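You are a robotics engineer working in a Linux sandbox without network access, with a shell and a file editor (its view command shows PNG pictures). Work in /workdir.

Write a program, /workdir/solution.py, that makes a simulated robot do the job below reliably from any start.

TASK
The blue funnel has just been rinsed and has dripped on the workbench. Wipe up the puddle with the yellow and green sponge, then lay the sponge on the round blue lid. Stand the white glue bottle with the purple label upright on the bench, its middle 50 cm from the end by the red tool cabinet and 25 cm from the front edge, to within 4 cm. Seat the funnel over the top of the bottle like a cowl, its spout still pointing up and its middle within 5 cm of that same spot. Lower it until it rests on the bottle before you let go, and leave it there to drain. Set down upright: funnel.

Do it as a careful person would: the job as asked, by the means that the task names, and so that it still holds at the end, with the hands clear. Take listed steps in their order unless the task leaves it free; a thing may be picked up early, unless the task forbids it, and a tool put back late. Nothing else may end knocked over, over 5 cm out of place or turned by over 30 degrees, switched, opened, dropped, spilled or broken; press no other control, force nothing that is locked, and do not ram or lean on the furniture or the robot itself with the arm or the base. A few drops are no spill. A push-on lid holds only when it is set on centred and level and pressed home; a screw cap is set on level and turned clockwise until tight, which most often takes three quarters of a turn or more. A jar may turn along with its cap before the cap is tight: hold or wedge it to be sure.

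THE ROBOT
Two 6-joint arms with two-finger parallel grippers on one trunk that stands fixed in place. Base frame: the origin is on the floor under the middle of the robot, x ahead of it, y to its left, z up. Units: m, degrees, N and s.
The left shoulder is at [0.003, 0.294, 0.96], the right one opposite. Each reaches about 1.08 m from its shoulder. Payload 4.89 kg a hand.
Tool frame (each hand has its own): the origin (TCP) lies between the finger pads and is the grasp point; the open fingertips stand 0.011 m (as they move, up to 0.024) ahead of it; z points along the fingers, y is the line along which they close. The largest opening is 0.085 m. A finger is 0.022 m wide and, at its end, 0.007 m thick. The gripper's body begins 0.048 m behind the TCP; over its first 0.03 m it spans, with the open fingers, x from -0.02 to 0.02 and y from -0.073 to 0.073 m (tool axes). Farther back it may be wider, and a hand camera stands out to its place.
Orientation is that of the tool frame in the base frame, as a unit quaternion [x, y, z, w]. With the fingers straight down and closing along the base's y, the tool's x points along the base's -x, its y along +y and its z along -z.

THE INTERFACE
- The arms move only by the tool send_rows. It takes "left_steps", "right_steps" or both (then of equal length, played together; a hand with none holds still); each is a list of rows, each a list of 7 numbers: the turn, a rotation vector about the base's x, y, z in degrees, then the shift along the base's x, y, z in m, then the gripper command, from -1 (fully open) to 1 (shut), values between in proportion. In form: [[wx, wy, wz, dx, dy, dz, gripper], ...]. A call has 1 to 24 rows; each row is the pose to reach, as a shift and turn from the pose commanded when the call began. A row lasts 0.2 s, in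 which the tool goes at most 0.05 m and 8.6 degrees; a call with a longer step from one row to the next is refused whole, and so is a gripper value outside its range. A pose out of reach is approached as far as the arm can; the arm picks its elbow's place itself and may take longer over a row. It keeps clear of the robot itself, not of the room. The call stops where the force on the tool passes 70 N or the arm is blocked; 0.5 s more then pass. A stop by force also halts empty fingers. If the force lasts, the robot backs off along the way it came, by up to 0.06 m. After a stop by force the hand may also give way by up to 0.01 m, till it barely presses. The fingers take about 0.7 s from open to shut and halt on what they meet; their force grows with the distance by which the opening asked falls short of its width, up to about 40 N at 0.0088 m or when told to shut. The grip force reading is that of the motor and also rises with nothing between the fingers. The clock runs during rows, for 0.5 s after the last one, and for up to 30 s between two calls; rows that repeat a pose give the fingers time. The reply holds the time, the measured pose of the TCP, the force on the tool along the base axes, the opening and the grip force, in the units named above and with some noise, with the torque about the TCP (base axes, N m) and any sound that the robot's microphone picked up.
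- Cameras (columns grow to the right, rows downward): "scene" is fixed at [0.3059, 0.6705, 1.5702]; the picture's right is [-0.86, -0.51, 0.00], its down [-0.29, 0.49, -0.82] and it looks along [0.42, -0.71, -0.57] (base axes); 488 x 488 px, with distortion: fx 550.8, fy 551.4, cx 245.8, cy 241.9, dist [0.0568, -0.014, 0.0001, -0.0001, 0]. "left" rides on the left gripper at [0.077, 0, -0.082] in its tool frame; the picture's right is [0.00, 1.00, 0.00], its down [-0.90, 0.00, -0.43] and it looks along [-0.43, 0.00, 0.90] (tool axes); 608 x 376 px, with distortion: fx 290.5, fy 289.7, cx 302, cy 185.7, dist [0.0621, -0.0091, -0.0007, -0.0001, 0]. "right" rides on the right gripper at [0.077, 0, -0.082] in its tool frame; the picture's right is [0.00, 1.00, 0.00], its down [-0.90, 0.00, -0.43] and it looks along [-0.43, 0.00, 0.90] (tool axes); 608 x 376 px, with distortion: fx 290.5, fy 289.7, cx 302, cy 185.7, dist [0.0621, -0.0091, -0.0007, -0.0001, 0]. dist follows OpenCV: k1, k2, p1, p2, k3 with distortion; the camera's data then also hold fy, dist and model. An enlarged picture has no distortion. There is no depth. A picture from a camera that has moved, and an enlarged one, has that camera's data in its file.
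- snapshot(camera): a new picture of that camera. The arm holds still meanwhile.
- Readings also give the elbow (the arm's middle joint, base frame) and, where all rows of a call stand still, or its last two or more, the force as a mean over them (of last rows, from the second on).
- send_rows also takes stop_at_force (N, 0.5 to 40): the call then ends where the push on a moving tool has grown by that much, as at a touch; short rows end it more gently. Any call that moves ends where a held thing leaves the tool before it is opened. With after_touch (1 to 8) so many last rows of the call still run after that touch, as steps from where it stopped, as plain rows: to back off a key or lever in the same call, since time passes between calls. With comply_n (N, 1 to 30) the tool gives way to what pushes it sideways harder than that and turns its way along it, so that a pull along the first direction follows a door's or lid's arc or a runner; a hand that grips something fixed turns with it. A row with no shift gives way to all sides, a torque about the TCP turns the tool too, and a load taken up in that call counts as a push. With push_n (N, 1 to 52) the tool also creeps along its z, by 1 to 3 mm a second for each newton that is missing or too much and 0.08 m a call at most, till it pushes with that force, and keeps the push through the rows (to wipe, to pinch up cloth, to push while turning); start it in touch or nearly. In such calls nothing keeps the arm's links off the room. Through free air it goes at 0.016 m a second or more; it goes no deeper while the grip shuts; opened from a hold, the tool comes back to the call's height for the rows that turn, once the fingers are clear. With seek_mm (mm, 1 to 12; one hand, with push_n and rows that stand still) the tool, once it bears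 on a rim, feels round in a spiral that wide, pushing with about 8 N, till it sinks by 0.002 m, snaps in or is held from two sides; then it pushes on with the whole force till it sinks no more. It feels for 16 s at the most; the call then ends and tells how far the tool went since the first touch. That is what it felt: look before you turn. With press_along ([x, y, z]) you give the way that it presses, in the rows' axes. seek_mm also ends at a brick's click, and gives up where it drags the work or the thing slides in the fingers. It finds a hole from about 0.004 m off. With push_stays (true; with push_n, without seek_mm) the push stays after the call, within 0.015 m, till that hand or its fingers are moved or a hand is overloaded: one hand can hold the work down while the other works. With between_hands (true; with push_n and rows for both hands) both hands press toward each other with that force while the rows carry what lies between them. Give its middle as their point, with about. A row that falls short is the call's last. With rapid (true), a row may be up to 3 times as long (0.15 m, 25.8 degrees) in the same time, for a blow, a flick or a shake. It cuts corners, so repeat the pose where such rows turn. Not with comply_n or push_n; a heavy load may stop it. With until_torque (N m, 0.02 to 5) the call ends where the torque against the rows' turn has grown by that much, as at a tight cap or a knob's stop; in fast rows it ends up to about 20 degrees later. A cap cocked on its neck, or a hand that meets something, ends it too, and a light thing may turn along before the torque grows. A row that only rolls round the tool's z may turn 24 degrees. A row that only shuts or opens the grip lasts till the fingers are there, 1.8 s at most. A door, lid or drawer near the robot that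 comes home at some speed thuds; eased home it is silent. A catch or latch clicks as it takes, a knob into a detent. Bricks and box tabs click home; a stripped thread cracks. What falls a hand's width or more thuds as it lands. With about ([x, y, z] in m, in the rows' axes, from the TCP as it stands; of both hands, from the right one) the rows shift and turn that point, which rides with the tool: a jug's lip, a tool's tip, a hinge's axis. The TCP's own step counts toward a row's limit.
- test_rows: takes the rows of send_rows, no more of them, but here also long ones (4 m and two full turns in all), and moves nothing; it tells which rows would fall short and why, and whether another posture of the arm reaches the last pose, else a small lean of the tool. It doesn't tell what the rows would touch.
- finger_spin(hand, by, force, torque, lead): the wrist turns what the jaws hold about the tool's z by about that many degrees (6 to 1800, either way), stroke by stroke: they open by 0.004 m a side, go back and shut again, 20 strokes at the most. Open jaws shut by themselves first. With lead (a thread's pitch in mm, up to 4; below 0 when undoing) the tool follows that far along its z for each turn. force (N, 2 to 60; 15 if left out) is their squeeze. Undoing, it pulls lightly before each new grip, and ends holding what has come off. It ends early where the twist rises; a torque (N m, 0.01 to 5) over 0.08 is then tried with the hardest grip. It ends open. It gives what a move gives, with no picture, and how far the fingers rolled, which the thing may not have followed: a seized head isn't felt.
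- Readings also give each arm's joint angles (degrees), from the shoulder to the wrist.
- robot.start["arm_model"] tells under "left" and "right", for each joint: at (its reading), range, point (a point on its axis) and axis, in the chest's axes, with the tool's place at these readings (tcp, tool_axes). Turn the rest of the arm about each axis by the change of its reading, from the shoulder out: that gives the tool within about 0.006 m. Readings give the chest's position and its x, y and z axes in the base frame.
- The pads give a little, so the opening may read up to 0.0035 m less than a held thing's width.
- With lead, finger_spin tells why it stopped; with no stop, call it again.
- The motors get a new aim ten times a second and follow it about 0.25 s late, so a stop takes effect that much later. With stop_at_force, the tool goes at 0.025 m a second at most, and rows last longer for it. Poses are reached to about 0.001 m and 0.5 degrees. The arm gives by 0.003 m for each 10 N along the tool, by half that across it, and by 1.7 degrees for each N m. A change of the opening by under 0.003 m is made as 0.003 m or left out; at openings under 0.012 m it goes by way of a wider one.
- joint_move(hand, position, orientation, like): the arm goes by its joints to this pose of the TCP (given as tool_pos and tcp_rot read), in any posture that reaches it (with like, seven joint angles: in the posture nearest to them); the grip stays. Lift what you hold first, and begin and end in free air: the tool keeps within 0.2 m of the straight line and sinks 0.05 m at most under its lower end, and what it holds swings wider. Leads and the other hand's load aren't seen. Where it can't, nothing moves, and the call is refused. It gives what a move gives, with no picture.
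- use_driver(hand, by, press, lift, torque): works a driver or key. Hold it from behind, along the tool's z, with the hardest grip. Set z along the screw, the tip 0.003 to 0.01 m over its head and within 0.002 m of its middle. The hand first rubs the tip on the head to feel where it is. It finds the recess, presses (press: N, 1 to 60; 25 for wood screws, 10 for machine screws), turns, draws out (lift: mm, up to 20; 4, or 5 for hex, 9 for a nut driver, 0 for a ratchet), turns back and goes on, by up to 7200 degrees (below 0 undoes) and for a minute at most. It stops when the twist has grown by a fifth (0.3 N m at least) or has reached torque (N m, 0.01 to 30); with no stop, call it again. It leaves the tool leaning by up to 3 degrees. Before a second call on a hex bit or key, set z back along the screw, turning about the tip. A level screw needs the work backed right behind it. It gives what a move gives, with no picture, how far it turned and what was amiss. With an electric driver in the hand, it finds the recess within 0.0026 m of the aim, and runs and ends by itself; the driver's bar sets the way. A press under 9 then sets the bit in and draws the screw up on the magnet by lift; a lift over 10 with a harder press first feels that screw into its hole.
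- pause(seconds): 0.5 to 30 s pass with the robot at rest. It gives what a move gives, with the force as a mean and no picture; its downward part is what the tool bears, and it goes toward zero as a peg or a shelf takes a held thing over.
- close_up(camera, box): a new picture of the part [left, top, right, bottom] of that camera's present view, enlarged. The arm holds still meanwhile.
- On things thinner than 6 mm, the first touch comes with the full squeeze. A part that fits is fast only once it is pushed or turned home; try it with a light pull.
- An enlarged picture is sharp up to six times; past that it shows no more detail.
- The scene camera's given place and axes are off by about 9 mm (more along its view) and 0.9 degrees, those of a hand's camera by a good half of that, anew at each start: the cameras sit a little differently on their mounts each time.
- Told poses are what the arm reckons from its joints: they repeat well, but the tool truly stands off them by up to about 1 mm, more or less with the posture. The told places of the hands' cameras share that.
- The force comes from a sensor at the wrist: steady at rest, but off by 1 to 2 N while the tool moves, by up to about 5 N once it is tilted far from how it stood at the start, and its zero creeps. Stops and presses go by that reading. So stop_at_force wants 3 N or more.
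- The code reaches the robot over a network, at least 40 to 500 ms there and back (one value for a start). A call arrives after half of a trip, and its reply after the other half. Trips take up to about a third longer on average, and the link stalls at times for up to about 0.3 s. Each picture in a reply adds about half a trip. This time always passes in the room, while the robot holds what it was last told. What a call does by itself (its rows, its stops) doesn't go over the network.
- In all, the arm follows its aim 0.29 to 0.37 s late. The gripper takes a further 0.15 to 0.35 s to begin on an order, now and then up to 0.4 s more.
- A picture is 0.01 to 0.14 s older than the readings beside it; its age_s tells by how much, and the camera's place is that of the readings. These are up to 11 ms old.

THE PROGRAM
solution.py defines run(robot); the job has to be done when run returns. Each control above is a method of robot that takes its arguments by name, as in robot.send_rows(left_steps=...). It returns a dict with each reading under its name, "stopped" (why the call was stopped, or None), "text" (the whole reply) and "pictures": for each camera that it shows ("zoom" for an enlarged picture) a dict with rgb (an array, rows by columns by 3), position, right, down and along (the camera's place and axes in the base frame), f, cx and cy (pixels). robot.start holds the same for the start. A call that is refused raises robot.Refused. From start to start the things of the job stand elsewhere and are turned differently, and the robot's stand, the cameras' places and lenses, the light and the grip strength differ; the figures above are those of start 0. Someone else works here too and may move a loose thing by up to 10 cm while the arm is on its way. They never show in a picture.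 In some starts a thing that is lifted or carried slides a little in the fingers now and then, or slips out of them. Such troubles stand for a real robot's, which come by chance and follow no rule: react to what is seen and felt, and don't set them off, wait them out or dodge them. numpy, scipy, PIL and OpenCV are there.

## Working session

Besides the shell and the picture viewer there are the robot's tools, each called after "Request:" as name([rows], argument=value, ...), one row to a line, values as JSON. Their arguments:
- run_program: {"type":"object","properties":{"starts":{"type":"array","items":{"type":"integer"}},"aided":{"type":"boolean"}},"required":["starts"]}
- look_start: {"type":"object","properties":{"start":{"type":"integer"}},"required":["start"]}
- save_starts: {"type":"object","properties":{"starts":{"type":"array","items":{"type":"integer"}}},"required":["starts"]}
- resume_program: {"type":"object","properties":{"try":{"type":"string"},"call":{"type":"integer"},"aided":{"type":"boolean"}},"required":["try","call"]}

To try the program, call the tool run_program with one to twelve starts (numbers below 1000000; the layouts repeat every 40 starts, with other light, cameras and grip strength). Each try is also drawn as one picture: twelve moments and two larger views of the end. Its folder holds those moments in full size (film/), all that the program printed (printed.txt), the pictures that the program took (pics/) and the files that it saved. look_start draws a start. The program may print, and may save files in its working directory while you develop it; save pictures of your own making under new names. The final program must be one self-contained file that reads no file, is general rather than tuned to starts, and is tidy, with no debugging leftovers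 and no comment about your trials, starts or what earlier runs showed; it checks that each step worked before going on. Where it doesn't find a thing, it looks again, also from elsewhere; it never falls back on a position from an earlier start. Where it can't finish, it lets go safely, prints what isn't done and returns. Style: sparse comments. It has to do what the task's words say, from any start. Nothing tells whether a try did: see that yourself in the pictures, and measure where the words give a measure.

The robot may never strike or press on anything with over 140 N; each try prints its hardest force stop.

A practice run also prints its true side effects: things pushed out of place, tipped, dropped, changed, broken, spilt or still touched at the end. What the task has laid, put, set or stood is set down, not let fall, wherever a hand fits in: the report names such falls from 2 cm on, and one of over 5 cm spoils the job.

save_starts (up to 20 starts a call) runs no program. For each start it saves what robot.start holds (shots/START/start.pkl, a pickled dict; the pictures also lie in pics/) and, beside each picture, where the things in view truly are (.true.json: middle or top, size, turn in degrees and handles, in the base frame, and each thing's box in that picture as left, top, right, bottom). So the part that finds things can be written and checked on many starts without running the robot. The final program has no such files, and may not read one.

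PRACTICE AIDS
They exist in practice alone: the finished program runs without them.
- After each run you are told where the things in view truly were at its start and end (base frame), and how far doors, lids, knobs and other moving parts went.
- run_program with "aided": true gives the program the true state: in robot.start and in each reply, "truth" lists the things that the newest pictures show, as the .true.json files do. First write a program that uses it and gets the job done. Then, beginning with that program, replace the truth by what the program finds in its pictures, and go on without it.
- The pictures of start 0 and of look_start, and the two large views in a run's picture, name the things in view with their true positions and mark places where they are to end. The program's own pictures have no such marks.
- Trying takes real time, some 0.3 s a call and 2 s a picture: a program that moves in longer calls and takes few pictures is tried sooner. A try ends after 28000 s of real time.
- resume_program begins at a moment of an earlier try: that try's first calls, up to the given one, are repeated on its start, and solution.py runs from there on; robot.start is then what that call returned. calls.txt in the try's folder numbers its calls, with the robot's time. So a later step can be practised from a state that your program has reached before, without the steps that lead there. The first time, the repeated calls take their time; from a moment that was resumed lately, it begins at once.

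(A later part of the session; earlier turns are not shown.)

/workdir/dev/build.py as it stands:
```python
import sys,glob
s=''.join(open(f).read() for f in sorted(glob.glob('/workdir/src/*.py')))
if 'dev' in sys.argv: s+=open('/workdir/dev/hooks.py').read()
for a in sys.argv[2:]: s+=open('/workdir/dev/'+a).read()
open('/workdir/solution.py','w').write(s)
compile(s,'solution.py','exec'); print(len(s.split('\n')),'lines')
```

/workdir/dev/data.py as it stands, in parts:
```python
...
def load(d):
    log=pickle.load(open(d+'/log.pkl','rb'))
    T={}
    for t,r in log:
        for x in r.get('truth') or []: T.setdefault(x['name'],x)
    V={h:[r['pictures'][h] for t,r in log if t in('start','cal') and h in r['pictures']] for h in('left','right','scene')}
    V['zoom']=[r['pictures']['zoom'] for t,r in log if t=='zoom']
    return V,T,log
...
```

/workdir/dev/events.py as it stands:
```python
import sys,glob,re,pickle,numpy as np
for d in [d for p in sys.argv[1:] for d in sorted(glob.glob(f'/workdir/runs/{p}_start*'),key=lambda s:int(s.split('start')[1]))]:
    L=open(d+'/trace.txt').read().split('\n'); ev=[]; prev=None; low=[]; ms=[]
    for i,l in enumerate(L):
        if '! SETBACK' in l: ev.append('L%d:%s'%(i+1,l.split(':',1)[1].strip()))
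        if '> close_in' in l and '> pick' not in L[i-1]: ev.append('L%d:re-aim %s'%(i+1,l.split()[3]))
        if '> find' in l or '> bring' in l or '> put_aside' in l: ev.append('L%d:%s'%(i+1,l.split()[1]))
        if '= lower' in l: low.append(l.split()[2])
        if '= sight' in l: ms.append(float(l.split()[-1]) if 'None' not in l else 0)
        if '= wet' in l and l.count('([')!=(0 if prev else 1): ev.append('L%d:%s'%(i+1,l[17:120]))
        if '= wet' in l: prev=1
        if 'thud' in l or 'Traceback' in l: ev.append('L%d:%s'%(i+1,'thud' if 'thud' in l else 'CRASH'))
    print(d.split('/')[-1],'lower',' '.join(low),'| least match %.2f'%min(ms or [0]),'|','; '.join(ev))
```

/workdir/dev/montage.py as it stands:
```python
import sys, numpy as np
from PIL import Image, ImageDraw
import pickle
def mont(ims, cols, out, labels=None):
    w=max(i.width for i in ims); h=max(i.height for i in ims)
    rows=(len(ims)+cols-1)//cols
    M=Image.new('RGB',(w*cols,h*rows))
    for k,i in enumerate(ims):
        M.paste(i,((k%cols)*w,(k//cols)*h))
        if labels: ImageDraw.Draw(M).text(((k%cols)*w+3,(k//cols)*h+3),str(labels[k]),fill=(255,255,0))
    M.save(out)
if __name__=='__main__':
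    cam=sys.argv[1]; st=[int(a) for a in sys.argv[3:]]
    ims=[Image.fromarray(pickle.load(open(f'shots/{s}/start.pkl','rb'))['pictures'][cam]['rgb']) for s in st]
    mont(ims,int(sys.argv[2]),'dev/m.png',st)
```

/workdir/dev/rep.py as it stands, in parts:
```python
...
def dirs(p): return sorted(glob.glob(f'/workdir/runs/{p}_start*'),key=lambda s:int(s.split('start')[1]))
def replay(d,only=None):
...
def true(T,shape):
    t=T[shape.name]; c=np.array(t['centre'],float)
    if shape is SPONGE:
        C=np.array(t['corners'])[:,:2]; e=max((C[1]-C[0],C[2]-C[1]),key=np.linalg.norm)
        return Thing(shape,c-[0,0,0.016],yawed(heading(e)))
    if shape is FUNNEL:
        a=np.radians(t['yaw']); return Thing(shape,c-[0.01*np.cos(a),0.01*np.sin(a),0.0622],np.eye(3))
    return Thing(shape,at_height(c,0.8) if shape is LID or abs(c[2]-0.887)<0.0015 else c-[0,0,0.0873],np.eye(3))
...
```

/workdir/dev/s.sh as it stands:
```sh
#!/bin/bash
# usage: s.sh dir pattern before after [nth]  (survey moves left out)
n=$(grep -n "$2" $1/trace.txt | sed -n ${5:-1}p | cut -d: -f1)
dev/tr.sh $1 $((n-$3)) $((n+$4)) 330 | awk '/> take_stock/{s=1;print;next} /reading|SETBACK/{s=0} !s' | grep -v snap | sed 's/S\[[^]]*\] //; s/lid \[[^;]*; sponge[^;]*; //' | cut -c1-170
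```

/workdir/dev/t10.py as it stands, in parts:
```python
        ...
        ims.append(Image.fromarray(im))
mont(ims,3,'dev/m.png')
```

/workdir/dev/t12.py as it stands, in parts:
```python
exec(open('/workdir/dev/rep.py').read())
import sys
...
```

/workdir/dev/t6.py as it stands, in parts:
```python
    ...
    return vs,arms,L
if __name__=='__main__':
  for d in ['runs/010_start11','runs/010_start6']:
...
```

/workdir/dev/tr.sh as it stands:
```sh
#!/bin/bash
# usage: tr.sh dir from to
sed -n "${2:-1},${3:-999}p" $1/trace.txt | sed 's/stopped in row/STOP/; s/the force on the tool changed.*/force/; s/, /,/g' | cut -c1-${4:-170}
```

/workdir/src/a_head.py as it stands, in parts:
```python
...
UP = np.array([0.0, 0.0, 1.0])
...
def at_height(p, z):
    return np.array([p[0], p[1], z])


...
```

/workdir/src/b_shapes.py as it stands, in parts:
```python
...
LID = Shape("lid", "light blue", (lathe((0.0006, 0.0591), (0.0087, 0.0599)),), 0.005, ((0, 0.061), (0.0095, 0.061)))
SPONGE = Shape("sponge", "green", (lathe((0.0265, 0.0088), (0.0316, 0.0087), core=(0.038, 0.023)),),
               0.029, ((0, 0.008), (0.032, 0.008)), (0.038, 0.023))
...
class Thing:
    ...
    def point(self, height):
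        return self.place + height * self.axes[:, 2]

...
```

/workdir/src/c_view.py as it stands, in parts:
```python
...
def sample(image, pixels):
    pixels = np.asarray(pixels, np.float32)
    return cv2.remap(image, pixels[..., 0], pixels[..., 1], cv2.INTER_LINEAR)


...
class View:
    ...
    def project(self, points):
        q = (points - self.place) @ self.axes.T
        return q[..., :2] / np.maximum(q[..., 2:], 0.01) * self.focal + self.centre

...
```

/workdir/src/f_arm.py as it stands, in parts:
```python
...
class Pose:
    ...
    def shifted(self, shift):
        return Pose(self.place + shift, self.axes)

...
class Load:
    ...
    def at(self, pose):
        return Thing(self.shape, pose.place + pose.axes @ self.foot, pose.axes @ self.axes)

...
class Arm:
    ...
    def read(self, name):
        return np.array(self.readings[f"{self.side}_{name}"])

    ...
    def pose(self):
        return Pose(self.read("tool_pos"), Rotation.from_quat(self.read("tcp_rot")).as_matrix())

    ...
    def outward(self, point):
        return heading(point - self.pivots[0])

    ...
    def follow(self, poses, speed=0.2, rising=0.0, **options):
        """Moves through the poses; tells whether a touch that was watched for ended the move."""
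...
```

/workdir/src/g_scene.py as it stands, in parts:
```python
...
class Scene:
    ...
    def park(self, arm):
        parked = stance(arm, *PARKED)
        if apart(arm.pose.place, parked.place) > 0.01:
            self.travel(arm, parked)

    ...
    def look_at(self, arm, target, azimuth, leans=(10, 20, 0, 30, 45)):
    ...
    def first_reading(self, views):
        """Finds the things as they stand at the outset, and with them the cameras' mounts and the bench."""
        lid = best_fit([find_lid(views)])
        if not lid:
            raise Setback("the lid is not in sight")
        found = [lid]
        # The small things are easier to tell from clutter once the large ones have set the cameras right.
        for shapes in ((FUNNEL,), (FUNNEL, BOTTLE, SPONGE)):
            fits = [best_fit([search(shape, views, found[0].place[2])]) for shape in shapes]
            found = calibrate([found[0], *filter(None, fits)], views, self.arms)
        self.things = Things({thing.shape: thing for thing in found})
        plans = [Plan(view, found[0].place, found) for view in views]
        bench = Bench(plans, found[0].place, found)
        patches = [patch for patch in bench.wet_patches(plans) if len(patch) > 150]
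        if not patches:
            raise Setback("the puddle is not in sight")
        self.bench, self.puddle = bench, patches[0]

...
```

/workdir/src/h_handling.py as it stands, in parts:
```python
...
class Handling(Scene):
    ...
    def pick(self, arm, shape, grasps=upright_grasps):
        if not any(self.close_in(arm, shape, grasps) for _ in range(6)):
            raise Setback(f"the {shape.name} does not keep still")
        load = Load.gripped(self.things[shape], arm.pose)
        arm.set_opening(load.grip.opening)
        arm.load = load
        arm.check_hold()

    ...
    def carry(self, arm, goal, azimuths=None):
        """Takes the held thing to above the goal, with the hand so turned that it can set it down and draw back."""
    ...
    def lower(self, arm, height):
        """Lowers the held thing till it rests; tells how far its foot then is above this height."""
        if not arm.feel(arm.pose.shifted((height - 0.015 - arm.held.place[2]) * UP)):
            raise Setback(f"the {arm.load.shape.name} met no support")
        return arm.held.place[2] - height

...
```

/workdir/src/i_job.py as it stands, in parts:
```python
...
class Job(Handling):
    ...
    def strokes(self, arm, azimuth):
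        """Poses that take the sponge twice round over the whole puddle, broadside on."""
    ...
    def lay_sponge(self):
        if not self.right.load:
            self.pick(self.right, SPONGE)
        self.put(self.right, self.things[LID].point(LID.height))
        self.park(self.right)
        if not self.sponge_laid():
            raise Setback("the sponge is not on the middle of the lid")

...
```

```bash
cd /workdir && grep -h "wet_patches" runs/015_*/trace.txt; cat > dev/t13.py <<'EOF'
exec(open('/workdir/dev/rep.py').read())
import sys,re
def crop(v,c,half=0.09,n=240):
    g=np.linspace(-half,half,n); P=np.stack(np.meshgrid(c[0]-g,c[1]-g,indexing='ij'),-1); P=np.dstack([P,np.full((n,n),0.8)])
    return Image.fromarray((sample(v.rgb,v.project(P))*255).clip(0,255).astype(np.uint8))
if __name__=='__main__':
  ims=[]
  for d in dirs(sys.argv[1]):
    tr=open(d+'/trace.txt').read().split('\n'); ks=[6]
    for i,l in enumerate(tr):
        if 'wet_patches' in l and i>25: ks+=[int(x.split()[0]) for x in tr[i-6:i] if 'snap' in x]
    ks=(ks+[None]*7)[:7]
    V,arms,L=replay(d,only=set(ks)); c=true(V[6].T,LID).place+[-0.021,0.184,0]
    ims+=[crop(V[k],c) if k else Image.new('RGB',(240,240)) for k in ks]
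  mont(ims,7,'dev/m.png')
EOF
python dev/t13.py 015
```

```text
   = wet_patches [([0.62, -0.094], 1102), ([0.968, 0.02], 42), ([1.139, -0.029], 49)]
   = wet_patches [([0.603, -0.114], 173)]
   = wet_patches []
   = wet_patches [([0.671, -0.146], 1130)]
   = wet_patches []
   = wet_patches [([0.619, -0.095], 1101), ([0.969, 0.034], 43)]
   = wet_patches [([0.607, -0.107], 481)]
   = wet_patches []
```

View /workdir/dev/m.png

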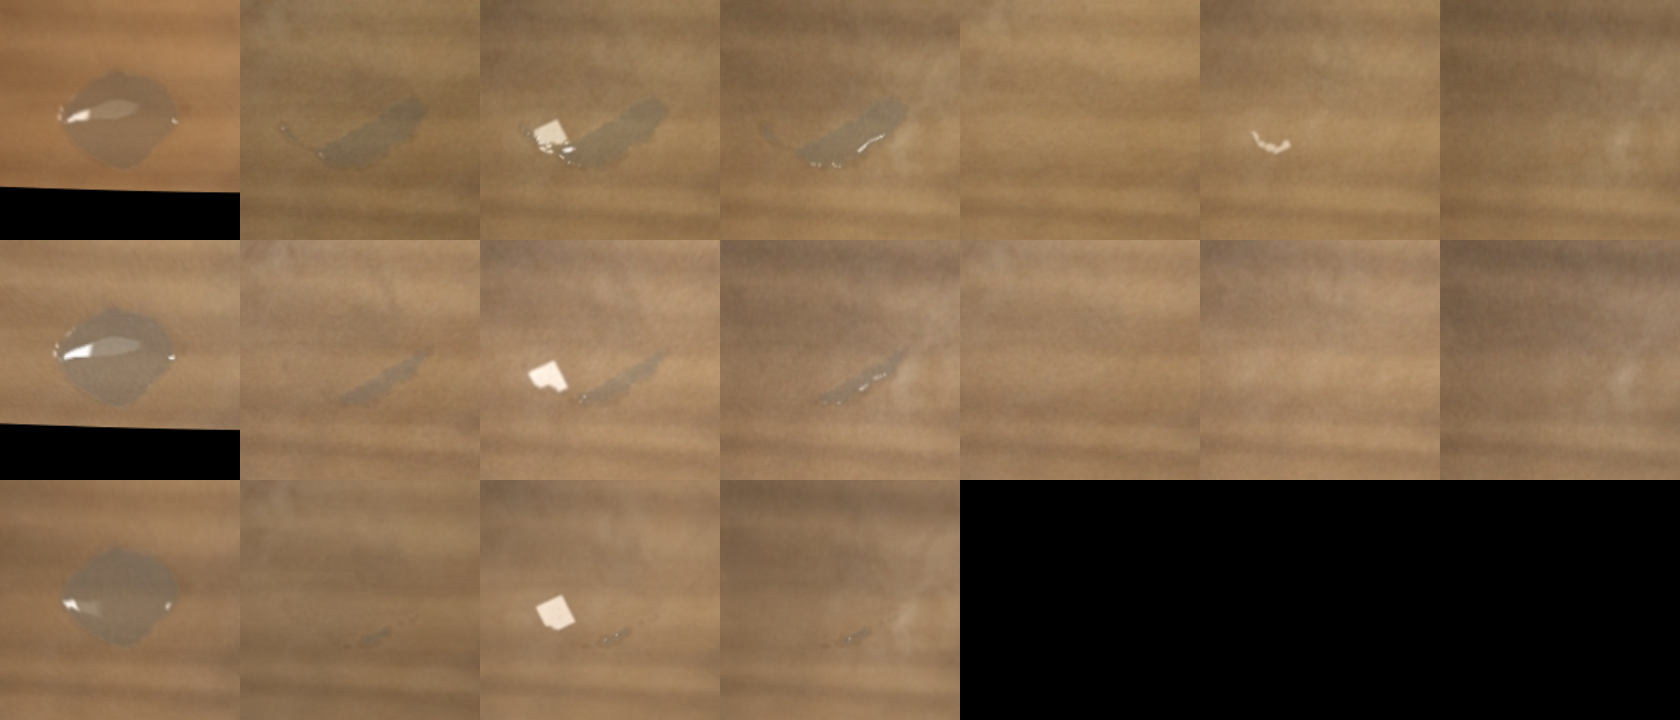

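```bash
cd /workdir && cat > dev/t14.py <<'EOF'
exec(open('/workdir/dev/t13.py').read().split("if __name__")[0])
ims=[]
for d in [d for p in sys.argv[1:] for d in dirs(p)]:
    tr=open(d+'/trace.txt').read().split('\n'); ks=[]
    for i,l in enumerate(tr):
        if 'wet_patches' in l and i>25: ks=[int(x.split()[0]) for x in tr[i-6:i] if 'snap' in x]
    V,arms,L=replay(d,only=set(ks+[6])); c=true(V[6].T,LID).place+[-0.021,0.184,0]
    ims+=[crop(V[k],c,n=180) for k in ks[1:]]
mont(ims,8,'dev/m.png')
EOF
python dev/t14.py 008 009 010
```

```text
(no output)
```

View /workdir/dev/m.png

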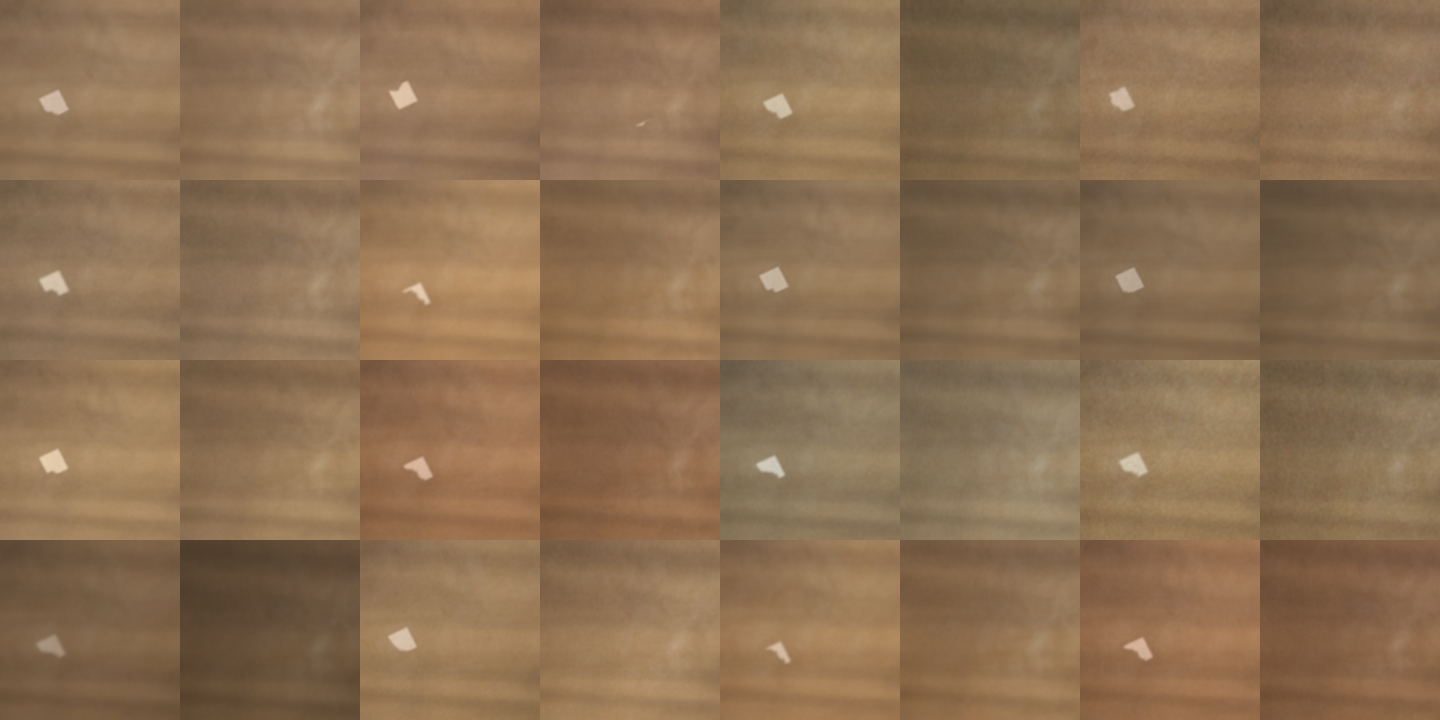

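```bash
cd /workdir && cat > dev/mis3.py <<'EOF'

ATTEMPTS = 1
def MISCHIEF(spy):
    key = int(round(spy.start['left_tool_pos'][0] * 1e4))
    def w(j):
        arm, middle = j.right, at_height(j.puddle.mean(axis=0), j.bench.level)
        j.pick(arm, SPONGE)
        def look():
            for swerve in (-3, 5, 13): j.look_at(j.left, middle, j.left.outward(middle) + swerve); print(spy.n, end=' ')
            print('t', j.left.readings['clock'])
        for k in range(4 if key == 4479 else 1):
            azimuth = arm.outward(middle); strokes = j.strokes(arm, azimuth)
            if key == 4479: strokes = strokes[:5]
            j.carry(arm, arm.load.at(strokes[0]).place, [azimuth]); rise = j.lower(arm, j.bench.level)
            arm.follow([pose.shifted(rise * UP) for pose in strokes], 0.06, push_n=6, press_along=[0, 0, -1])
            j.carry(arm, j.things[LID].point(LID.height)); look()
            if key != 4479:
                for _ in range(3): spy.pause(seconds=30); look()
            j.park(j.left)
        j.lay_sponge(); j.puddle = None
    Job.work = w
    Job.bottle_stood = Job.funnel_seated = lambda j: True
EOF
python dev/build.py dev mis3.py
```

```text
1405 lines
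```

Request:
run_program(starts=[9,14], aided=true)

```text
start 9: the program ran to its end; ended at 228 s after 103 calls; force stops 0; side effects: none; picture: runs/016_start9/film.png
truly, at the start (base frame, m): sponge middle [0.839, -0.114, 0.816]; lid middle [0.64, -0.28, 0.805], turned -90.0 degrees; glue bottle middle [0.693, 0.365, 0.887], turned -8.0 degrees; arms' mounting strip top [0.625, 0.5, 0.8], turned -90.0 degrees; funnel middle [0.714, 0.122, 0.862], turned -82.0 degrees
truly, at the end (base frame, m): sponge middle [0.641, -0.279, 0.826]; lid middle [0.64, -0.28, 0.805], turned -90.0 degrees; glue bottle middle [0.693, 0.365, 0.887], turned -8.0 degrees; arms' mounting strip top [0.625, 0.5, 0.8], turned -90.0 degrees; funnel middle [0.714, 0.122, 0.862], turned -82.0 degrees
truly, parts that move: steering wheel turns from -35 (shut) to 35 (open) degrees: -0 at the start, -0 to -0 on the way, -0 at the end; transmitter power switch slides from 0 (shut) to 8 (open) mm: 0 at the start, 0 to 0 on the way, 0 at the end; throttle trigger slides from 0 (shut) to 12 (open) mm: -0 at the start, -0 to -0 on the way, -0 at the end; front right wheel hub turns from 0 (shut) to 360 (open) degrees: 0 at the start, 0 to 0 on the way, 0 at the end; front outer door latch turns from 0 (shut) to 90 (open) degrees: 0 at the start, 0 to 0 on the way, 0 at the end
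35 37 39 t 87.7
47 49 51 t 117.3
59 61 63 t 146.8
71 73 75 t 176.4
Done: the puddle is wiped up, the sponge is on the lid and the funnel sits on the bottle.

start 14: the program ran to its end; ended at 240 s after 87 calls; force stops 0; side effects: none; picture: runs/016_start14/film.png
truly, at the start (base frame, m): sponge middle [0.84, -0.042, 0.816]; lid middle [0.64, -0.28, 0.805], turned -90.0 degrees; glue bottle middle [0.571, 0.364, 0.887], turned 46.0 degrees; arms' mounting strip top [0.625, 0.5, 0.8], turned -90.0 degrees; funnel middle [0.552, 0.092, 0.862], turned -59.0 degrees
truly, at the end (base frame, m): sponge middle [0.641, -0.279, 0.826]; lid middle [0.64, -0.28, 0.805], turned -90.0 degrees; glue bottle middle [0.571, 0.364, 0.887], turned 46.0 degrees; arms' mounting strip top [0.625, 0.5, 0.8], turned -90.0 degrees; funnel middle [0.552, 0.092, 0.862], turned -59.0 degrees
truly, parts that move: steering wheel turns from -35 (shut) to 35 (open) degrees: -0 at the start, -0 to -0 on the way, -0 at the end; transmitter power switch slides from 0 (shut) to 8 (open) mm: 0 at the start, 0 to 0 on the way, 0 at the end; throttle trigger slides from 0 (shut) to 12 (open) mm: -0 at the start, -0 to -0 on the way, -0 at the end; front right wheel hub turns from 0 (shut) to 360 (open) degrees: 0 at the start, 0 to 0 on the way, 0 at the end; front outer door latch turns from 0 (shut) to 90 (open) degrees: 0 at the start, 0 to 0 on the way, 0 at the end
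35 37 39 t 88.1
42 44 46 t 123.4
49 51 53 t 158.8
56 58 60 t 194.1
Done: the puddle is wiped up, the sponge is on the lid and the funnel sits on the bottle.
```

```bash
cd /workdir && cat > dev/t15.py <<'EOF'
exec(open('/workdir/dev/t13.py').read().split("if __name__")[0])
ims=[]
for d,ks in (('runs/016_start9',[35,37,39,47,49,51,59,61,63,71,73,75]),('runs/016_start14',[35,37,39,42,44,46,49,51,53,56,58,60])):
    V,arms,L=replay(d,only=set(ks+[6])); c=true(V[6].T,LID).place+[-0.021,0.184,0]
    ims+=[crop(V[k],c,n=240) for k in ks]
mont(ims,6,'dev/m.png')
EOF
python dev/t15.py
```

```text
(no output)
```

View /workdir/dev/m.png

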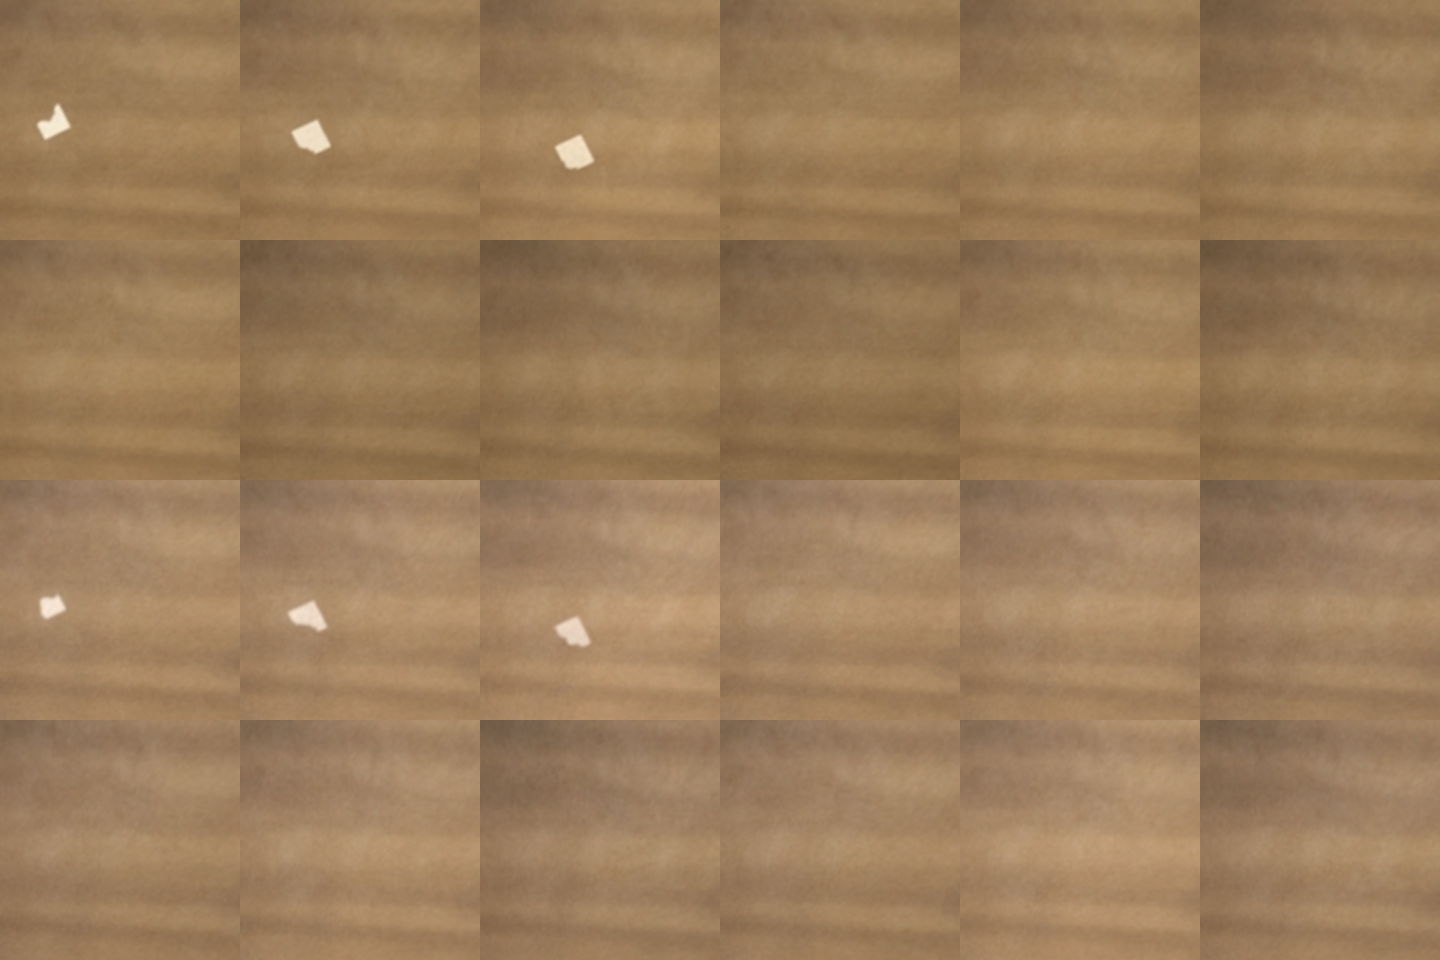

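```bash
cd /workdir && python dev/build.py dev
```

```text
1383 lines
```

Request:
run_program(starts=[9,10,14,15,18,19,41,42,43,46,47,51], aided=true)

```text
start 9: the program ran to its end; ended at 240 s after 113 calls; force stops 0; side effects: none; picture: runs/017_start9/film.png
truly, at the start (base frame, m): sponge middle [0.839, -0.114, 0.816]; lid middle [0.64, -0.28, 0.805], turned -90.0 degrees; glue bottle middle [0.693, 0.365, 0.887], turned -8.0 degrees; arms' mounting strip top [0.625, 0.5, 0.8], turned -90.0 degrees; funnel middle [0.714, 0.122, 0.862], turned -82.0 degrees
truly, at the end (base frame, m): sponge middle [0.639, -0.279, 0.826]; lid middle [0.64, -0.28, 0.805], turned -90.0 degrees; glue bottle middle [0.738, 0.0, 0.887], turned -35.0 degrees; arms' mounting strip top [0.625, 0.5, 0.8], turned -90.0 degrees; funnel middle [0.738, -0.01, 0.952], turned -90.0 degrees
truly, parts that move: steering wheel turns from -35 (shut) to 35 (open) degrees: -0 at the start, -0 to -0 on the way, -0 at the end; transmitter power switch slides from 0 (shut) to 8 (open) mm: 0 at the start, 0 to 0 on the way, 0 at the end; throttle trigger slides from 0 (shut) to 12 (open) mm: -0 at the start, -0 to -0 on the way, -0 at the end; front right wheel hub turns from 0 (shut) to 360 (open) degrees: 0 at the start, 0 to 0 on the way, 0 at the end; front outer door latch turns from 0 (shut) to 90 (open) degrees: 0 at the start, 0 to 0 on the way, 0 at the end
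Done: the puddle is wiped up, the sponge is on the lid and the funnel sits on the bottle.

start 10: the program ran to its end; ended at 206 s after 110 calls; force stops 0; side effects: none; picture: runs/017_start10/film.png
truly, at the start (base frame, m): sponge middle [0.822, -0.24, 0.816]; lid middle [0.69, -0.33, 0.805], turned -90.0 degrees; glue bottle middle [0.639, 0.31, 0.887], turned 170.0 degrees; arms' mounting strip top [0.675, 0.45, 0.8], turned -90.0 degrees; funnel middle [0.755, 0.175, 0.862], turned -53.0 degrees
truly, at the end (base frame, m): sponge middle [0.692, -0.33, 0.826]; lid middle [0.69, -0.331, 0.805], turned -90.0 degrees; glue bottle middle [0.787, -0.048, 0.887], turned 148.0 degrees; arms' mounting strip top [0.675, 0.45, 0.8], turned -90.0 degrees; funnel middle [0.79, -0.058, 0.952], turned -72.0 degrees
truly, parts that move: steering wheel turns from -35 (shut) to 35 (open) degrees: -0 at the start, -0 to -0 on the way, -0 at the end; throttle trigger slides from 0 (shut) to 12 (open) mm: -0 at the start, -0 to -0 on the way, -0 at the end; front right wheel hub turns from 0 (shut) to 360 (open) degrees: 0 at the start, 0 to 0 on the way, 0 at the end; front outer door latch turns from 0 (shut) to 90 (open) degrees: 0 at the start, 0 to 0 on the way, 0 at the end; transmitter power switch slides from 0 (shut) to 8 (open) mm: 0 at the start, 0 to 0 on the way, 0 at the end
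Done: the puddle is wiped up, the sponge is on the lid and the funnel sits on the bottle.

start 14: the program ran to its end; ended at 228 s after 112 calls; force stops 0; side effects: none; picture: runs/017_start14/film.png
truly, at the start (base frame, m): sponge middle [0.84, -0.042, 0.816]; lid middle [0.64, -0.28, 0.805], turned -90.0 degrees; glue bottle middle [0.571, 0.364, 0.887], turned 46.0 degrees; arms' mounting strip top [0.625, 0.5, 0.8], turned -90.0 degrees; funnel middle [0.552, 0.092, 0.862], turned -59.0 degrees
truly, at the end (base frame, m): sponge middle [0.641, -0.281, 0.826]; lid middle [0.64, -0.28, 0.805], turned -90.0 degrees; glue bottle middle [0.736, 0.007, 0.887], turned 21.0 degrees; arms' mounting strip top [0.625, 0.5, 0.8], turned -90.0 degrees; funnel middle [0.742, -0.002, 0.952], turned -57.0 degrees
truly, parts that move: steering wheel turns from -35 (shut) to 35 (open) degrees: -0 at the start, -0 to -0 on the way, -0 at the end; transmitter power switch slides from 0 (shut) to 8 (open) mm: 0 at the start, 0 to 0 on the way, 0 at the end; throttle trigger slides from 0 (shut) to 12 (open) mm: -0 at the start, -0 to -0 on the way, -0 at the end; front right wheel hub turns from 0 (shut) to 360 (open) degrees: 0 at the start, 0 to 0 on the way, 0 at the end; front outer door latch turns from 0 (shut) to 90 (open) degrees: 0 at the start, 0 to 0 on the way, 0 at the end; outer battery door turns from 0 (shut) to 90 (open) degrees: 90 at the start, 90 to 90 on the way, 90 at the end
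Done: the puddle is wiped up, the sponge is on the lid and the funnel sits on the bottle.

start 15: the program ran to its end; ended at 221 s after 114 calls; force stops 0; side effects: none; picture: runs/017_start15/film.png
truly, at the start (base frame, m): sponge middle [0.792, -0.114, 0.816]; lid middle [0.64, -0.38, 0.805], turned -90.0 degrees; glue bottle middle [0.639, 0.254, 0.887], turned -161.0 degrees; arms' mounting strip top [0.625, 0.4, 0.8], turned -90.0 degrees; funnel middle [0.644, 0.101, 0.862], turned 61.0 degrees
truly, at the end (base frame, m): sponge middle [0.64, -0.382, 0.826]; lid middle [0.64, -0.38, 0.805], turned -90.0 degrees; glue bottle middle [0.736, -0.101, 0.887], turned 177.0 degrees; arms' mounting strip top [0.625, 0.4, 0.8], turned -90.0 degrees; funnel middle [0.743, -0.093, 0.952], turned 48.0 degrees
truly, parts that move: steering wheel turns from -35 (shut) to 35 (open) degrees: -0 at the start, -0 to -0 on the way, -0 at the end; transmitter power switch slides from 0 (shut) to 8 (open) mm: 0 at the start, 0 to 0 on the way, 0 at the end; throttle trigger slides from 0 (shut) to 12 (open) mm: -0 at the start, -0 to -0 on the way, -0 at the end; front right wheel hub turns from 0 (shut) to 360 (open) degrees: 0 at the start, 0 to 0 on the way, 0 at the end; front outer door latch turns from 0 (shut) to 90 (open) degrees: 0 at the start, 0 to 0 on the way, 0 at the end; outer battery door turns from 0 (shut) to 90 (open) degrees: 90 at the start, 90 to 90 on the way, 90 at the end
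Done: the puddle is wiped up, the sponge is on the lid and the funnel sits on the bottle.

start 18: the program ran to its end; ended at 235 s after 109 calls; force stops 0; side effects: none; picture: runs/017_start18/film.png
truly, at the start (base frame, m): sponge middle [0.819, -0.005, 0.816]; lid middle [0.69, -0.33, 0.805], turned -90.0 degrees; glue bottle middle [0.779, 0.33, 0.887], turned -165.0 degrees; arms' mounting strip top [0.675, 0.45, 0.8], turned -90.0 degrees; funnel middle [0.642, 0.126, 0.862], turned 27.0 degrees
truly, at the end (base frame, m): sponge middle [0.691, -0.331, 0.826]; lid middle [0.69, -0.33, 0.805], turned -90.0 degrees; glue bottle middle [0.788, -0.051, 0.887], turned 169.0 degrees; arms' mounting strip top [0.675, 0.45, 0.8], turned -90.0 degrees; funnel middle [0.798, -0.048, 0.952], turned 21.0 degrees
truly, parts that move: steering wheel turns from -35 (shut) to 35 (open) degrees: -0 at the start, -0 to -0 on the way, -0 at the end; transmitter power switch slides from 0 (shut) to 8 (open) mm: 0 at the start, 0 to 0 on the way, 0 at the end; throttle trigger slides from 0 (shut) to 12 (open) mm: -0 at the start, -0 to -0 on the way, -0 at the end; front right wheel hub turns from 0 (shut) to 360 (open) degrees: 0 at the start, 0 to 0 on the way, 0 at the end; front outer door latch turns from 0 (shut) to 90 (open) degrees: 0 at the start, 0 to 0 on the way, 0 at the end; outer battery door turns from 0 (shut) to 90 (open) degrees: 90 at the start, 90 to 90 on the way, 90 at the end
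Done: the puddle is wiped up, the sponge is on the lid and the funnel sits on the bottle.

start 19: the program ran to its end; ended at 218 s after 109 calls; force stops 0; side effects: none; picture: runs/017_start19/film.png
truly, at the start (base frame, m): sponge middle [0.765, -0.077, 0.816]; lid middle [0.64, -0.33, 0.805], turned -90.0 degrees; glue bottle middle [0.621, 0.311, 0.887], turned 179.0 degrees; arms' mounting strip top [0.625, 0.45, 0.8], turned -90.0 degrees; funnel middle [0.591, 0.047, 0.862], turned 148.0 degrees
truly, at the end (base frame, m): sponge middle [0.64, -0.332, 0.826]; lid middle [0.64, -0.33, 0.805], turned -90.0 degrees; glue bottle middle [0.737, -0.049, 0.887], turned 170.0 degrees; arms' mounting strip top [0.625, 0.45, 0.8], turned -90.0 degrees; funnel middle [0.729, -0.044, 0.952], turned 149.0 degrees
truly, parts that move: steering wheel turns from -35 (shut) to 35 (open) degrees: -0 at the start, -0 to -0 on the way, -0 at the end; transmitter power switch slides from 0 (shut) to 8 (open) mm: 0 at the start, 0 to 0 on the way, 0 at the end; throttle trigger slides from 0 (shut) to 12 (open) mm: -0 at the start, -0 to -0 on the way, -0 at the end; front right wheel hub turns from 0 (shut) to 360 (open) degrees: 0 at the start, 0 to 0 on the way, 0 at the end; front outer door latch turns from 0 (shut) to 90 (open) degrees: 0 at the start, 0 to 0 on the way, 0 at the end
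Done: the puddle is wiped up, the sponge is on the lid and the funnel sits on the bottle.

start 41: the program ran to its end; ended at 231 s after 110 calls; force stops 0; side effects: none; picture: runs/017_start41/film.png
truly, at the start (base frame, m): sponge middle [0.803, -0.09, 0.816]; lid middle [0.64, -0.38, 0.805], turned -90.0 degrees; glue bottle middle [0.569, 0.252, 0.887], turned 44.0 degrees; arms' mounting strip top [0.625, 0.4, 0.8], turned -90.0 degrees; funnel middle [0.627, 0.083, 0.862], turned -61.0 degrees
truly, at the end (base frame, m): sponge middle [0.643, -0.381, 0.826]; lid middle [0.64, -0.38, 0.805], turned -90.0 degrees; glue bottle middle [0.737, -0.098, 0.887], turned 24.0 degrees; arms' mounting strip top [0.625, 0.4, 0.8], turned -90.0 degrees; funnel middle [0.741, -0.107, 0.952], turned -68.0 degrees
truly, parts that move: steering wheel turns from -35 (shut) to 35 (open) degrees: -0 at the start, -0 to -0 on the way, -0 at the end; transmitter power switch slides from 0 (shut) to 8 (open) mm: 0 at the start, 0 to 0 on the way, 0 at the end; throttle trigger slides from 0 (shut) to 12 (open) mm: -0 at the start, -0 to -0 on the way, -0 at the end; front right wheel hub turns from 0 (shut) to 360 (open) degrees: 0 at the start, 0 to 0 on the way, 0 at the end; front outer door latch turns from 0 (shut) to 90 (open) degrees: 0 at the start, 0 to 0 on the way, 0 at the end
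Done: the puddle is wiped up, the sponge is on the lid and the funnel sits on the bottle.

start 42: the program ran to its end; ended at 219 s after 110 calls; force stops 0; side effects: none; picture: runs/017_start42/film.png
truly, at the start (base frame, m): sponge middle [0.902, -0.178, 0.816]; lid middle [0.69, -0.28, 0.805], turned -90.0 degrees; glue bottle middle [0.787, 0.357, 0.887], turned 64.0 degrees; arms' mounting strip top [0.675, 0.5, 0.8], turned -90.0 degrees; funnel middle [0.665, 0.313, 0.862], turned -99.0 degrees
truly, at the end (base frame, m): sponge middle [0.691, -0.282, 0.826]; lid middle [0.69, -0.28, 0.805], turned -90.0 degrees; glue bottle middle [0.789, 0.004, 0.887], turned 39.0 degrees; arms' mounting strip top [0.675, 0.5, 0.8], turned -90.0 degrees; funnel middle [0.784, -0.005, 0.952], turned -118.0 degrees
truly, parts that move: steering wheel turns from -35 (shut) to 35 (open) degrees: -0 at the start, -0 to -0 on the way, -0 at the end; throttle trigger slides from 0 (shut) to 12 (open) mm: -0 at the start, -0 to -0 on the way, -0 at the end; front right wheel hub turns from 0 (shut) to 360 (open) degrees: 0 at the start, 0 to 0 on the way, 0 at the end; front outer door latch turns from 0 (shut) to 90 (open) degrees: 0 at the start, 0 to 0 on the way, 0 at the end; transmitter power switch slides from 0 (shut) to 8 (open) mm: 0 at the start, 0 to 0 on the way, 0 at the end
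Done: the puddle is wiped up, the sponge is on the lid and the funnel sits on the bottle.

start 43: the program ran to its end; ended at 211 s after 112 calls; force stops 0; side effects: none; picture: runs/017_start43/film.png
truly, at the start (base frame, m): sponge middle [0.795, -0.009, 0.816]; lid middle [0.64, -0.28, 0.805], turned -90.0 degrees; glue bottle middle [0.741, 0.378, 0.887], turned -131.0 degrees; arms' mounting strip top [0.625, 0.5, 0.8], turned -90.0 degrees; funnel middle [0.694, 0.255, 0.862], turned 175.0 degrees
truly, at the end (base frame, m): sponge middle [0.64, -0.284, 0.826]; lid middle [0.64, -0.28, 0.805], turned -90.0 degrees; glue bottle middle [0.738, -0.002, 0.887], turned -163.0 degrees; arms' mounting strip top [0.625, 0.5, 0.8], turned -90.0 degrees; funnel middle [0.729, 0.001, 0.952], turned 162.0 degrees
truly, parts that move: steering wheel turns from -35 (shut) to 35 (open) degrees: -0 at the start, -0 to -0 on the way, -0 at the end; transmitter power switch slides from 0 (shut) to 8 (open) mm: 0 at the start, 0 to 0 on the way, 0 at the end; throttle trigger slides from 0 (shut) to 12 (open) mm: -0 at the start, -0 to -0 on the way, -0 at the end; front right wheel hub turns from 0 (shut) to 360 (open) degrees: 0 at the start, 0 to 0 on the way, 0 at the end; front outer door latch turns from 0 (shut) to 90 (open) degrees: 0 at the start, 0 to 0 on the way, 0 at the end
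Done: the puddle is wiped up, the sponge is on the lid and the funnel sits on the bottle.

start 46: the program ran to its end; ended at 302 s after 140 calls; force stops 0; side effects: none; picture: runs/017_start46/film.png
truly, at the start (base frame, m): sponge middle [0.901, -0.31, 0.816]; lid middle [0.74, -0.38, 0.805], turned -90.0 degrees; glue bottle middle [0.747, 0.258, 0.887], turned 131.0 degrees; arms' mounting strip top [0.725, 0.4, 0.8], turned -90.0 degrees; funnel middle [0.695, -0.025, 0.862], turned -35.0 degrees
truly, at the end (base frame, m): sponge middle [0.741, -0.381, 0.826]; lid middle [0.74, -0.38, 0.805], turned -90.0 degrees; glue bottle middle [0.839, -0.099, 0.887], turned 118.0 degrees; arms' mounting strip top [0.725, 0.4, 0.8], turned -90.0 degrees; funnel middle [0.848, -0.104, 0.952], turned -31.0 degrees
truly, parts that move: steering wheel turns from -35 (shut) to 35 (open) degrees: -0 at the start, -0 to -0 on the way, -0 at the end; front right wheel hub turns from 0 (shut) to 360 (open) degrees: 0 at the start, 0 to 0 on the way, 0 at the end; throttle trigger slides from 0 (shut) to 12 (open) mm: -0 at the start, -0 to -0 on the way, -0 at the end; front outer door latch turns from 0 (shut) to 90 (open) degrees: 0 at the start, 0 to 0 on the way, 0 at the end; transmitter power switch slides from 0 (shut) to 8 (open) mm: 0 at the start, 0 to 0 on the way, 0 at the end
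Setback: the glue bottle is not in the fingers.
Done: the puddle is wiped up, the sponge is on the lid and the funnel sits on the bottle.

start 47: the program ran to its end; ended at 261 s after 111 calls; force stops 0; side effects: none; picture: runs/017_start47/film.png
truly, at the start (base frame, m): sponge middle [0.823, -0.306, 0.816]; lid middle [0.69, -0.38, 0.805], turned -90.0 degrees; glue bottle middle [0.792, 0.261, 0.888], turned 5.0 degrees; arms' mounting strip top [0.675, 0.4, 0.8], turned -90.0 degrees; funnel middle [0.757, 0.054, 0.862], turned 147.0 degrees
truly, at the end (base frame, m): sponge middle [0.69, -0.38, 0.826]; lid middle [0.69, -0.38, 0.805], turned -90.0 degrees; glue bottle middle [0.793, -0.1, 0.887], turned -17.0 degrees; arms' mounting strip top [0.675, 0.4, 0.8], turned -90.0 degrees; funnel middle [0.785, -0.094, 0.952], turned 139.0 degrees
truly, parts that move: steering wheel turns from -35 (shut) to 35 (open) degrees: -0 at the start, -0 to -0 on the way, -0 at the end; transmitter power switch slides from 0 (shut) to 8 (open) mm: 0 at the start, 0 to 0 on the way, 0 at the end; throttle trigger slides from 0 (shut) to 12 (open) mm: -0 at the start, -0 to -0 on the way, -0 at the end; front right wheel hub turns from 0 (shut) to 360 (open) degrees: 0 at the start, 0 to 0 on the way, 0 at the end; front outer door latch turns from 0 (shut) to 90 (open) degrees: 0 at the start, 0 to 0 on the way, 0 at the end
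Done: the puddle is wiped up, the sponge is on the lid and the funnel sits on the bottle.

start 51: the program ran to its end; ended at 229 s after 112 calls; force stops 0; side effects: none; picture: runs/017_start51/film.png
truly, at the start (base frame, m): sponge middle [0.897, -0.148, 0.816]; lid middle [0.74, -0.33, 0.805], turned -90.0 degrees; glue bottle middle [0.736, 0.321, 0.887], turned 54.0 degrees; arms' mounting strip top [0.725, 0.45, 0.8], turned -90.0 degrees; funnel middle [0.795, 0.174, 0.862], turned -97.0 degrees
truly, at the end (base frame, m): sponge middle [0.74, -0.331, 0.826]; lid middle [0.74, -0.33, 0.805], turned -90.0 degrees; glue bottle middle [0.839, -0.046, 0.887], turned 32.0 degrees; arms' mounting strip top [0.725, 0.45, 0.8], turned -90.0 degrees; funnel middle [0.835, -0.055, 0.952], turned -110.0 degrees
truly, parts that move: steering wheel turns from -35 (shut) to 35 (open) degrees: -0 at the start, -0 to -0 on the way, -0 at the end; front right wheel hub turns from 0 (shut) to 360 (open) degrees: 0 at the start, 0 to 0 on the way, 0 at the end; throttle trigger slides from 0 (shut) to 12 (open) mm: -0 at the start, -0 to -0 on the way, -0 at the end; front outer door latch turns from 0 (shut) to 90 (open) degrees: 0 at the start, 0 to 0 on the way, 0 at the end; transmitter power switch slides from 0 (shut) to 8 (open) mm: 0 at the start, 0 to 0 on the way, 0 at the end
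Done: the puddle is wiped up, the sponge is on the lid and the funnel sits on the bottle.
```

```bash
cd /workdir; python dev/events.py 017; for s in 42 43; do dev/s.sh runs/017_start$s "> stand_bottle" 0 28 | grep -v "> close_in" | cut -c1-140 | sed -n '10,22p'; done
```

```text
017_start9 lower 5.4 5.6 -0.6 -1.2 | least match 0.61 | L20:[([0.619, -0.095], 1095), ([0.969, 0.033], 48)]; L110:re-aim funnel
017_start10 lower 3.2 2.4 0.3 -0.8 | least match 0.62 | 
017_start14 lower 4.1 3.7 0.2 -1.7 | least match 0.61 | L20:[([0.621, -0.094], 1107), ([0.968, 0.017], 56), ([1.14, -0.029], 46), ([1.14, -0.073], 30)]
017_start15 lower 3.1 3.2 -0.5 -1.3 | least match 0.60 | L111:re-aim funnel
017_start18 lower 3.1 3.6 -1.4 -0.9 | least match 0.63 | 
017_start19 lower 6.0 5.8 0.4 0.3 | least match 0.61 | L20:[([0.619, -0.145], 1090), ([1.138, -0.116], 132)]
017_start41 lower 3.3 3.6 -0.3 -0.4 | least match 0.64 | L20:[([0.619, -0.196], 1096), ([1.142, -0.147], 68)]
017_start42 lower 4.6 4.7 0.9 -0.3 | least match 0.62 | L20:[([0.67, -0.096], 1116), ([1.019, 0.026], 57), ([1.018, -0.001], 40)]
017_start43 lower 5.0 5.7 2.1 0.9 | least match 0.61 | L20:[([0.621, -0.096], 1114), ([0.969, 0.013], 40), ([1.137, -0.011], 29), ([1.14, -0.042], 61)]
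017_start46 lower 5.8 4.7 5.5 -1.1 | least match 0.63 | L86:the glue bottle is not in the fingers
017_start47 lower 4.6 5.8 0.4 -0.2 | least match 0.61 | 
017_start51 lower 2.2 1.3 -0.5 -1.0 | least match 0.62 | 
 55  119.1 l 1 [779.3,357.3,950.2] F [-1.1,-0.1,-0.5] w 0.0853 0.2 | G[787,357,887]0 F[665,313,862]0 
 56  121.4 l 3 [779.3,357.5,950.2] F [-1.0,0.1,-0.3] w 0.0292 35.1 | G[787,357,888]0 F[665,313,862]0 
   > carry left [0.789 0.004 0.801]
 57  127.1 l 24 [772.4,152.1,974.6] F [-1.5,-0.1,-3.5] w 0.0292 34.8 | G[780,150,912]0 F[665,313,862]0 
 58  131.0 l 16 [782.7,7.1,974.7] F [-1.8,0.8,-3.7] w 0.0292 35.0 | G[789,3,912]0 F[665,313,862]0 
 59  133.2 l 9 [782.8,7.3,950.3] F [-1.4,0.4,-2.6] w 0.0292 34.5 | G[789,3,888]0 F[665,313,862]0 STOP 8 (left hand): force
 60  134.3 l 4 [783.1,7.1,950.4] F [-1.2,-0.3,-2.8] w 0.0292 35.4 | G[789,3,888]0 F[665,313,862]0 STOP 2 (left hand): force
   = lower 0.9 mm
   > let_go left 
 61  135.3 l 1 [782.0,7.2,950.3] F [-1.0,0.2,-1.3] w 0.0292 34.6 | G[789,3,888]0 F[665,313,862]0 
 62  137.2 l 3 [782.4,7.0,949.2] F [-1.0,0.0,-0.9] w 0.0853 0.1 | G[789,4,888]0 F[665,313,862]0 
 63  139.2 l 6 [721.6,43.4,1019.5] F [-1.5,-0.2,0.2] w 0.0853 0.1 | G[789,4,888]0 F[665,313,862]0 
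   = sight glue bottle [789.5,3.0,800.7] tilt 0.1 m 0.89
 57  113.4 l 1 [734.2,377.0,950.5] F [0.3,-0.5,-0.3] w 0.0853 0.2 | G[741,378,887]0 F[694,255,862]0 
 58  115.5 l 3 [734.2,377.0,950.6] F [0.3,-0.1,0.1] w 0.0292 28.4 | G[741,377,888]0 F[694,255,862]0 
   > carry left [ 0.739 -0.004  0.801]
 59  121.0 l 24 [582.3,322.0,974.8] F [0.7,-0.1,-3.2] w 0.0292 28.4 | G[589,321,912]0 F[694,255,862]0 
 60  126.5 l 24 [628.9,122.4,974.3] F [0.0,-0.4,-2.2] w 0.0292 28.6 | G[635,120,910]0 F[694,255,862]0 
 61  131.5 l 22 [732.0,0.7,974.9] F [-0.2,-0.3,-2.1] w 0.0292 28.6 | G[738,-2,911]0 F[694,255,862]0 
 62  133.5 l 9 [732.4,0.4,951.9] F [0.0,-0.3,-1.3] w 0.0292 29.1 | G[738,-3,888]0 F[694,255,862]0 STOP 7 (left hand): force
 63  134.5 l 4 [732.7,1.2,952.0] F [-0.3,-0.4,-2.0] w 0.0292 28.7 | G[738,-2,888]0 F[694,255,862]0 STOP 2 (left hand): force
   = lower 2.1 mm
   > let_go left 
 64  135.4 l 1 [732.2,0.9,952.0] F [0.0,-0.4,0.1] w 0.0292 28.4 | G[738,-2,888]0 F[694,255,862]0 
 65  137.2 l 3 [732.1,0.9,950.7] F [0.1,-0.7,0.6] w 0.0853 0.2 | G[738,-2,887]0 F[694,255,862]0 
 66  139.1 l 6 [671.8,38.6,1020.8] F [0.0,-0.9,0.3] w 0.0853 0.0 | G[738,-2,887]0 F[694,255,862]0 
```

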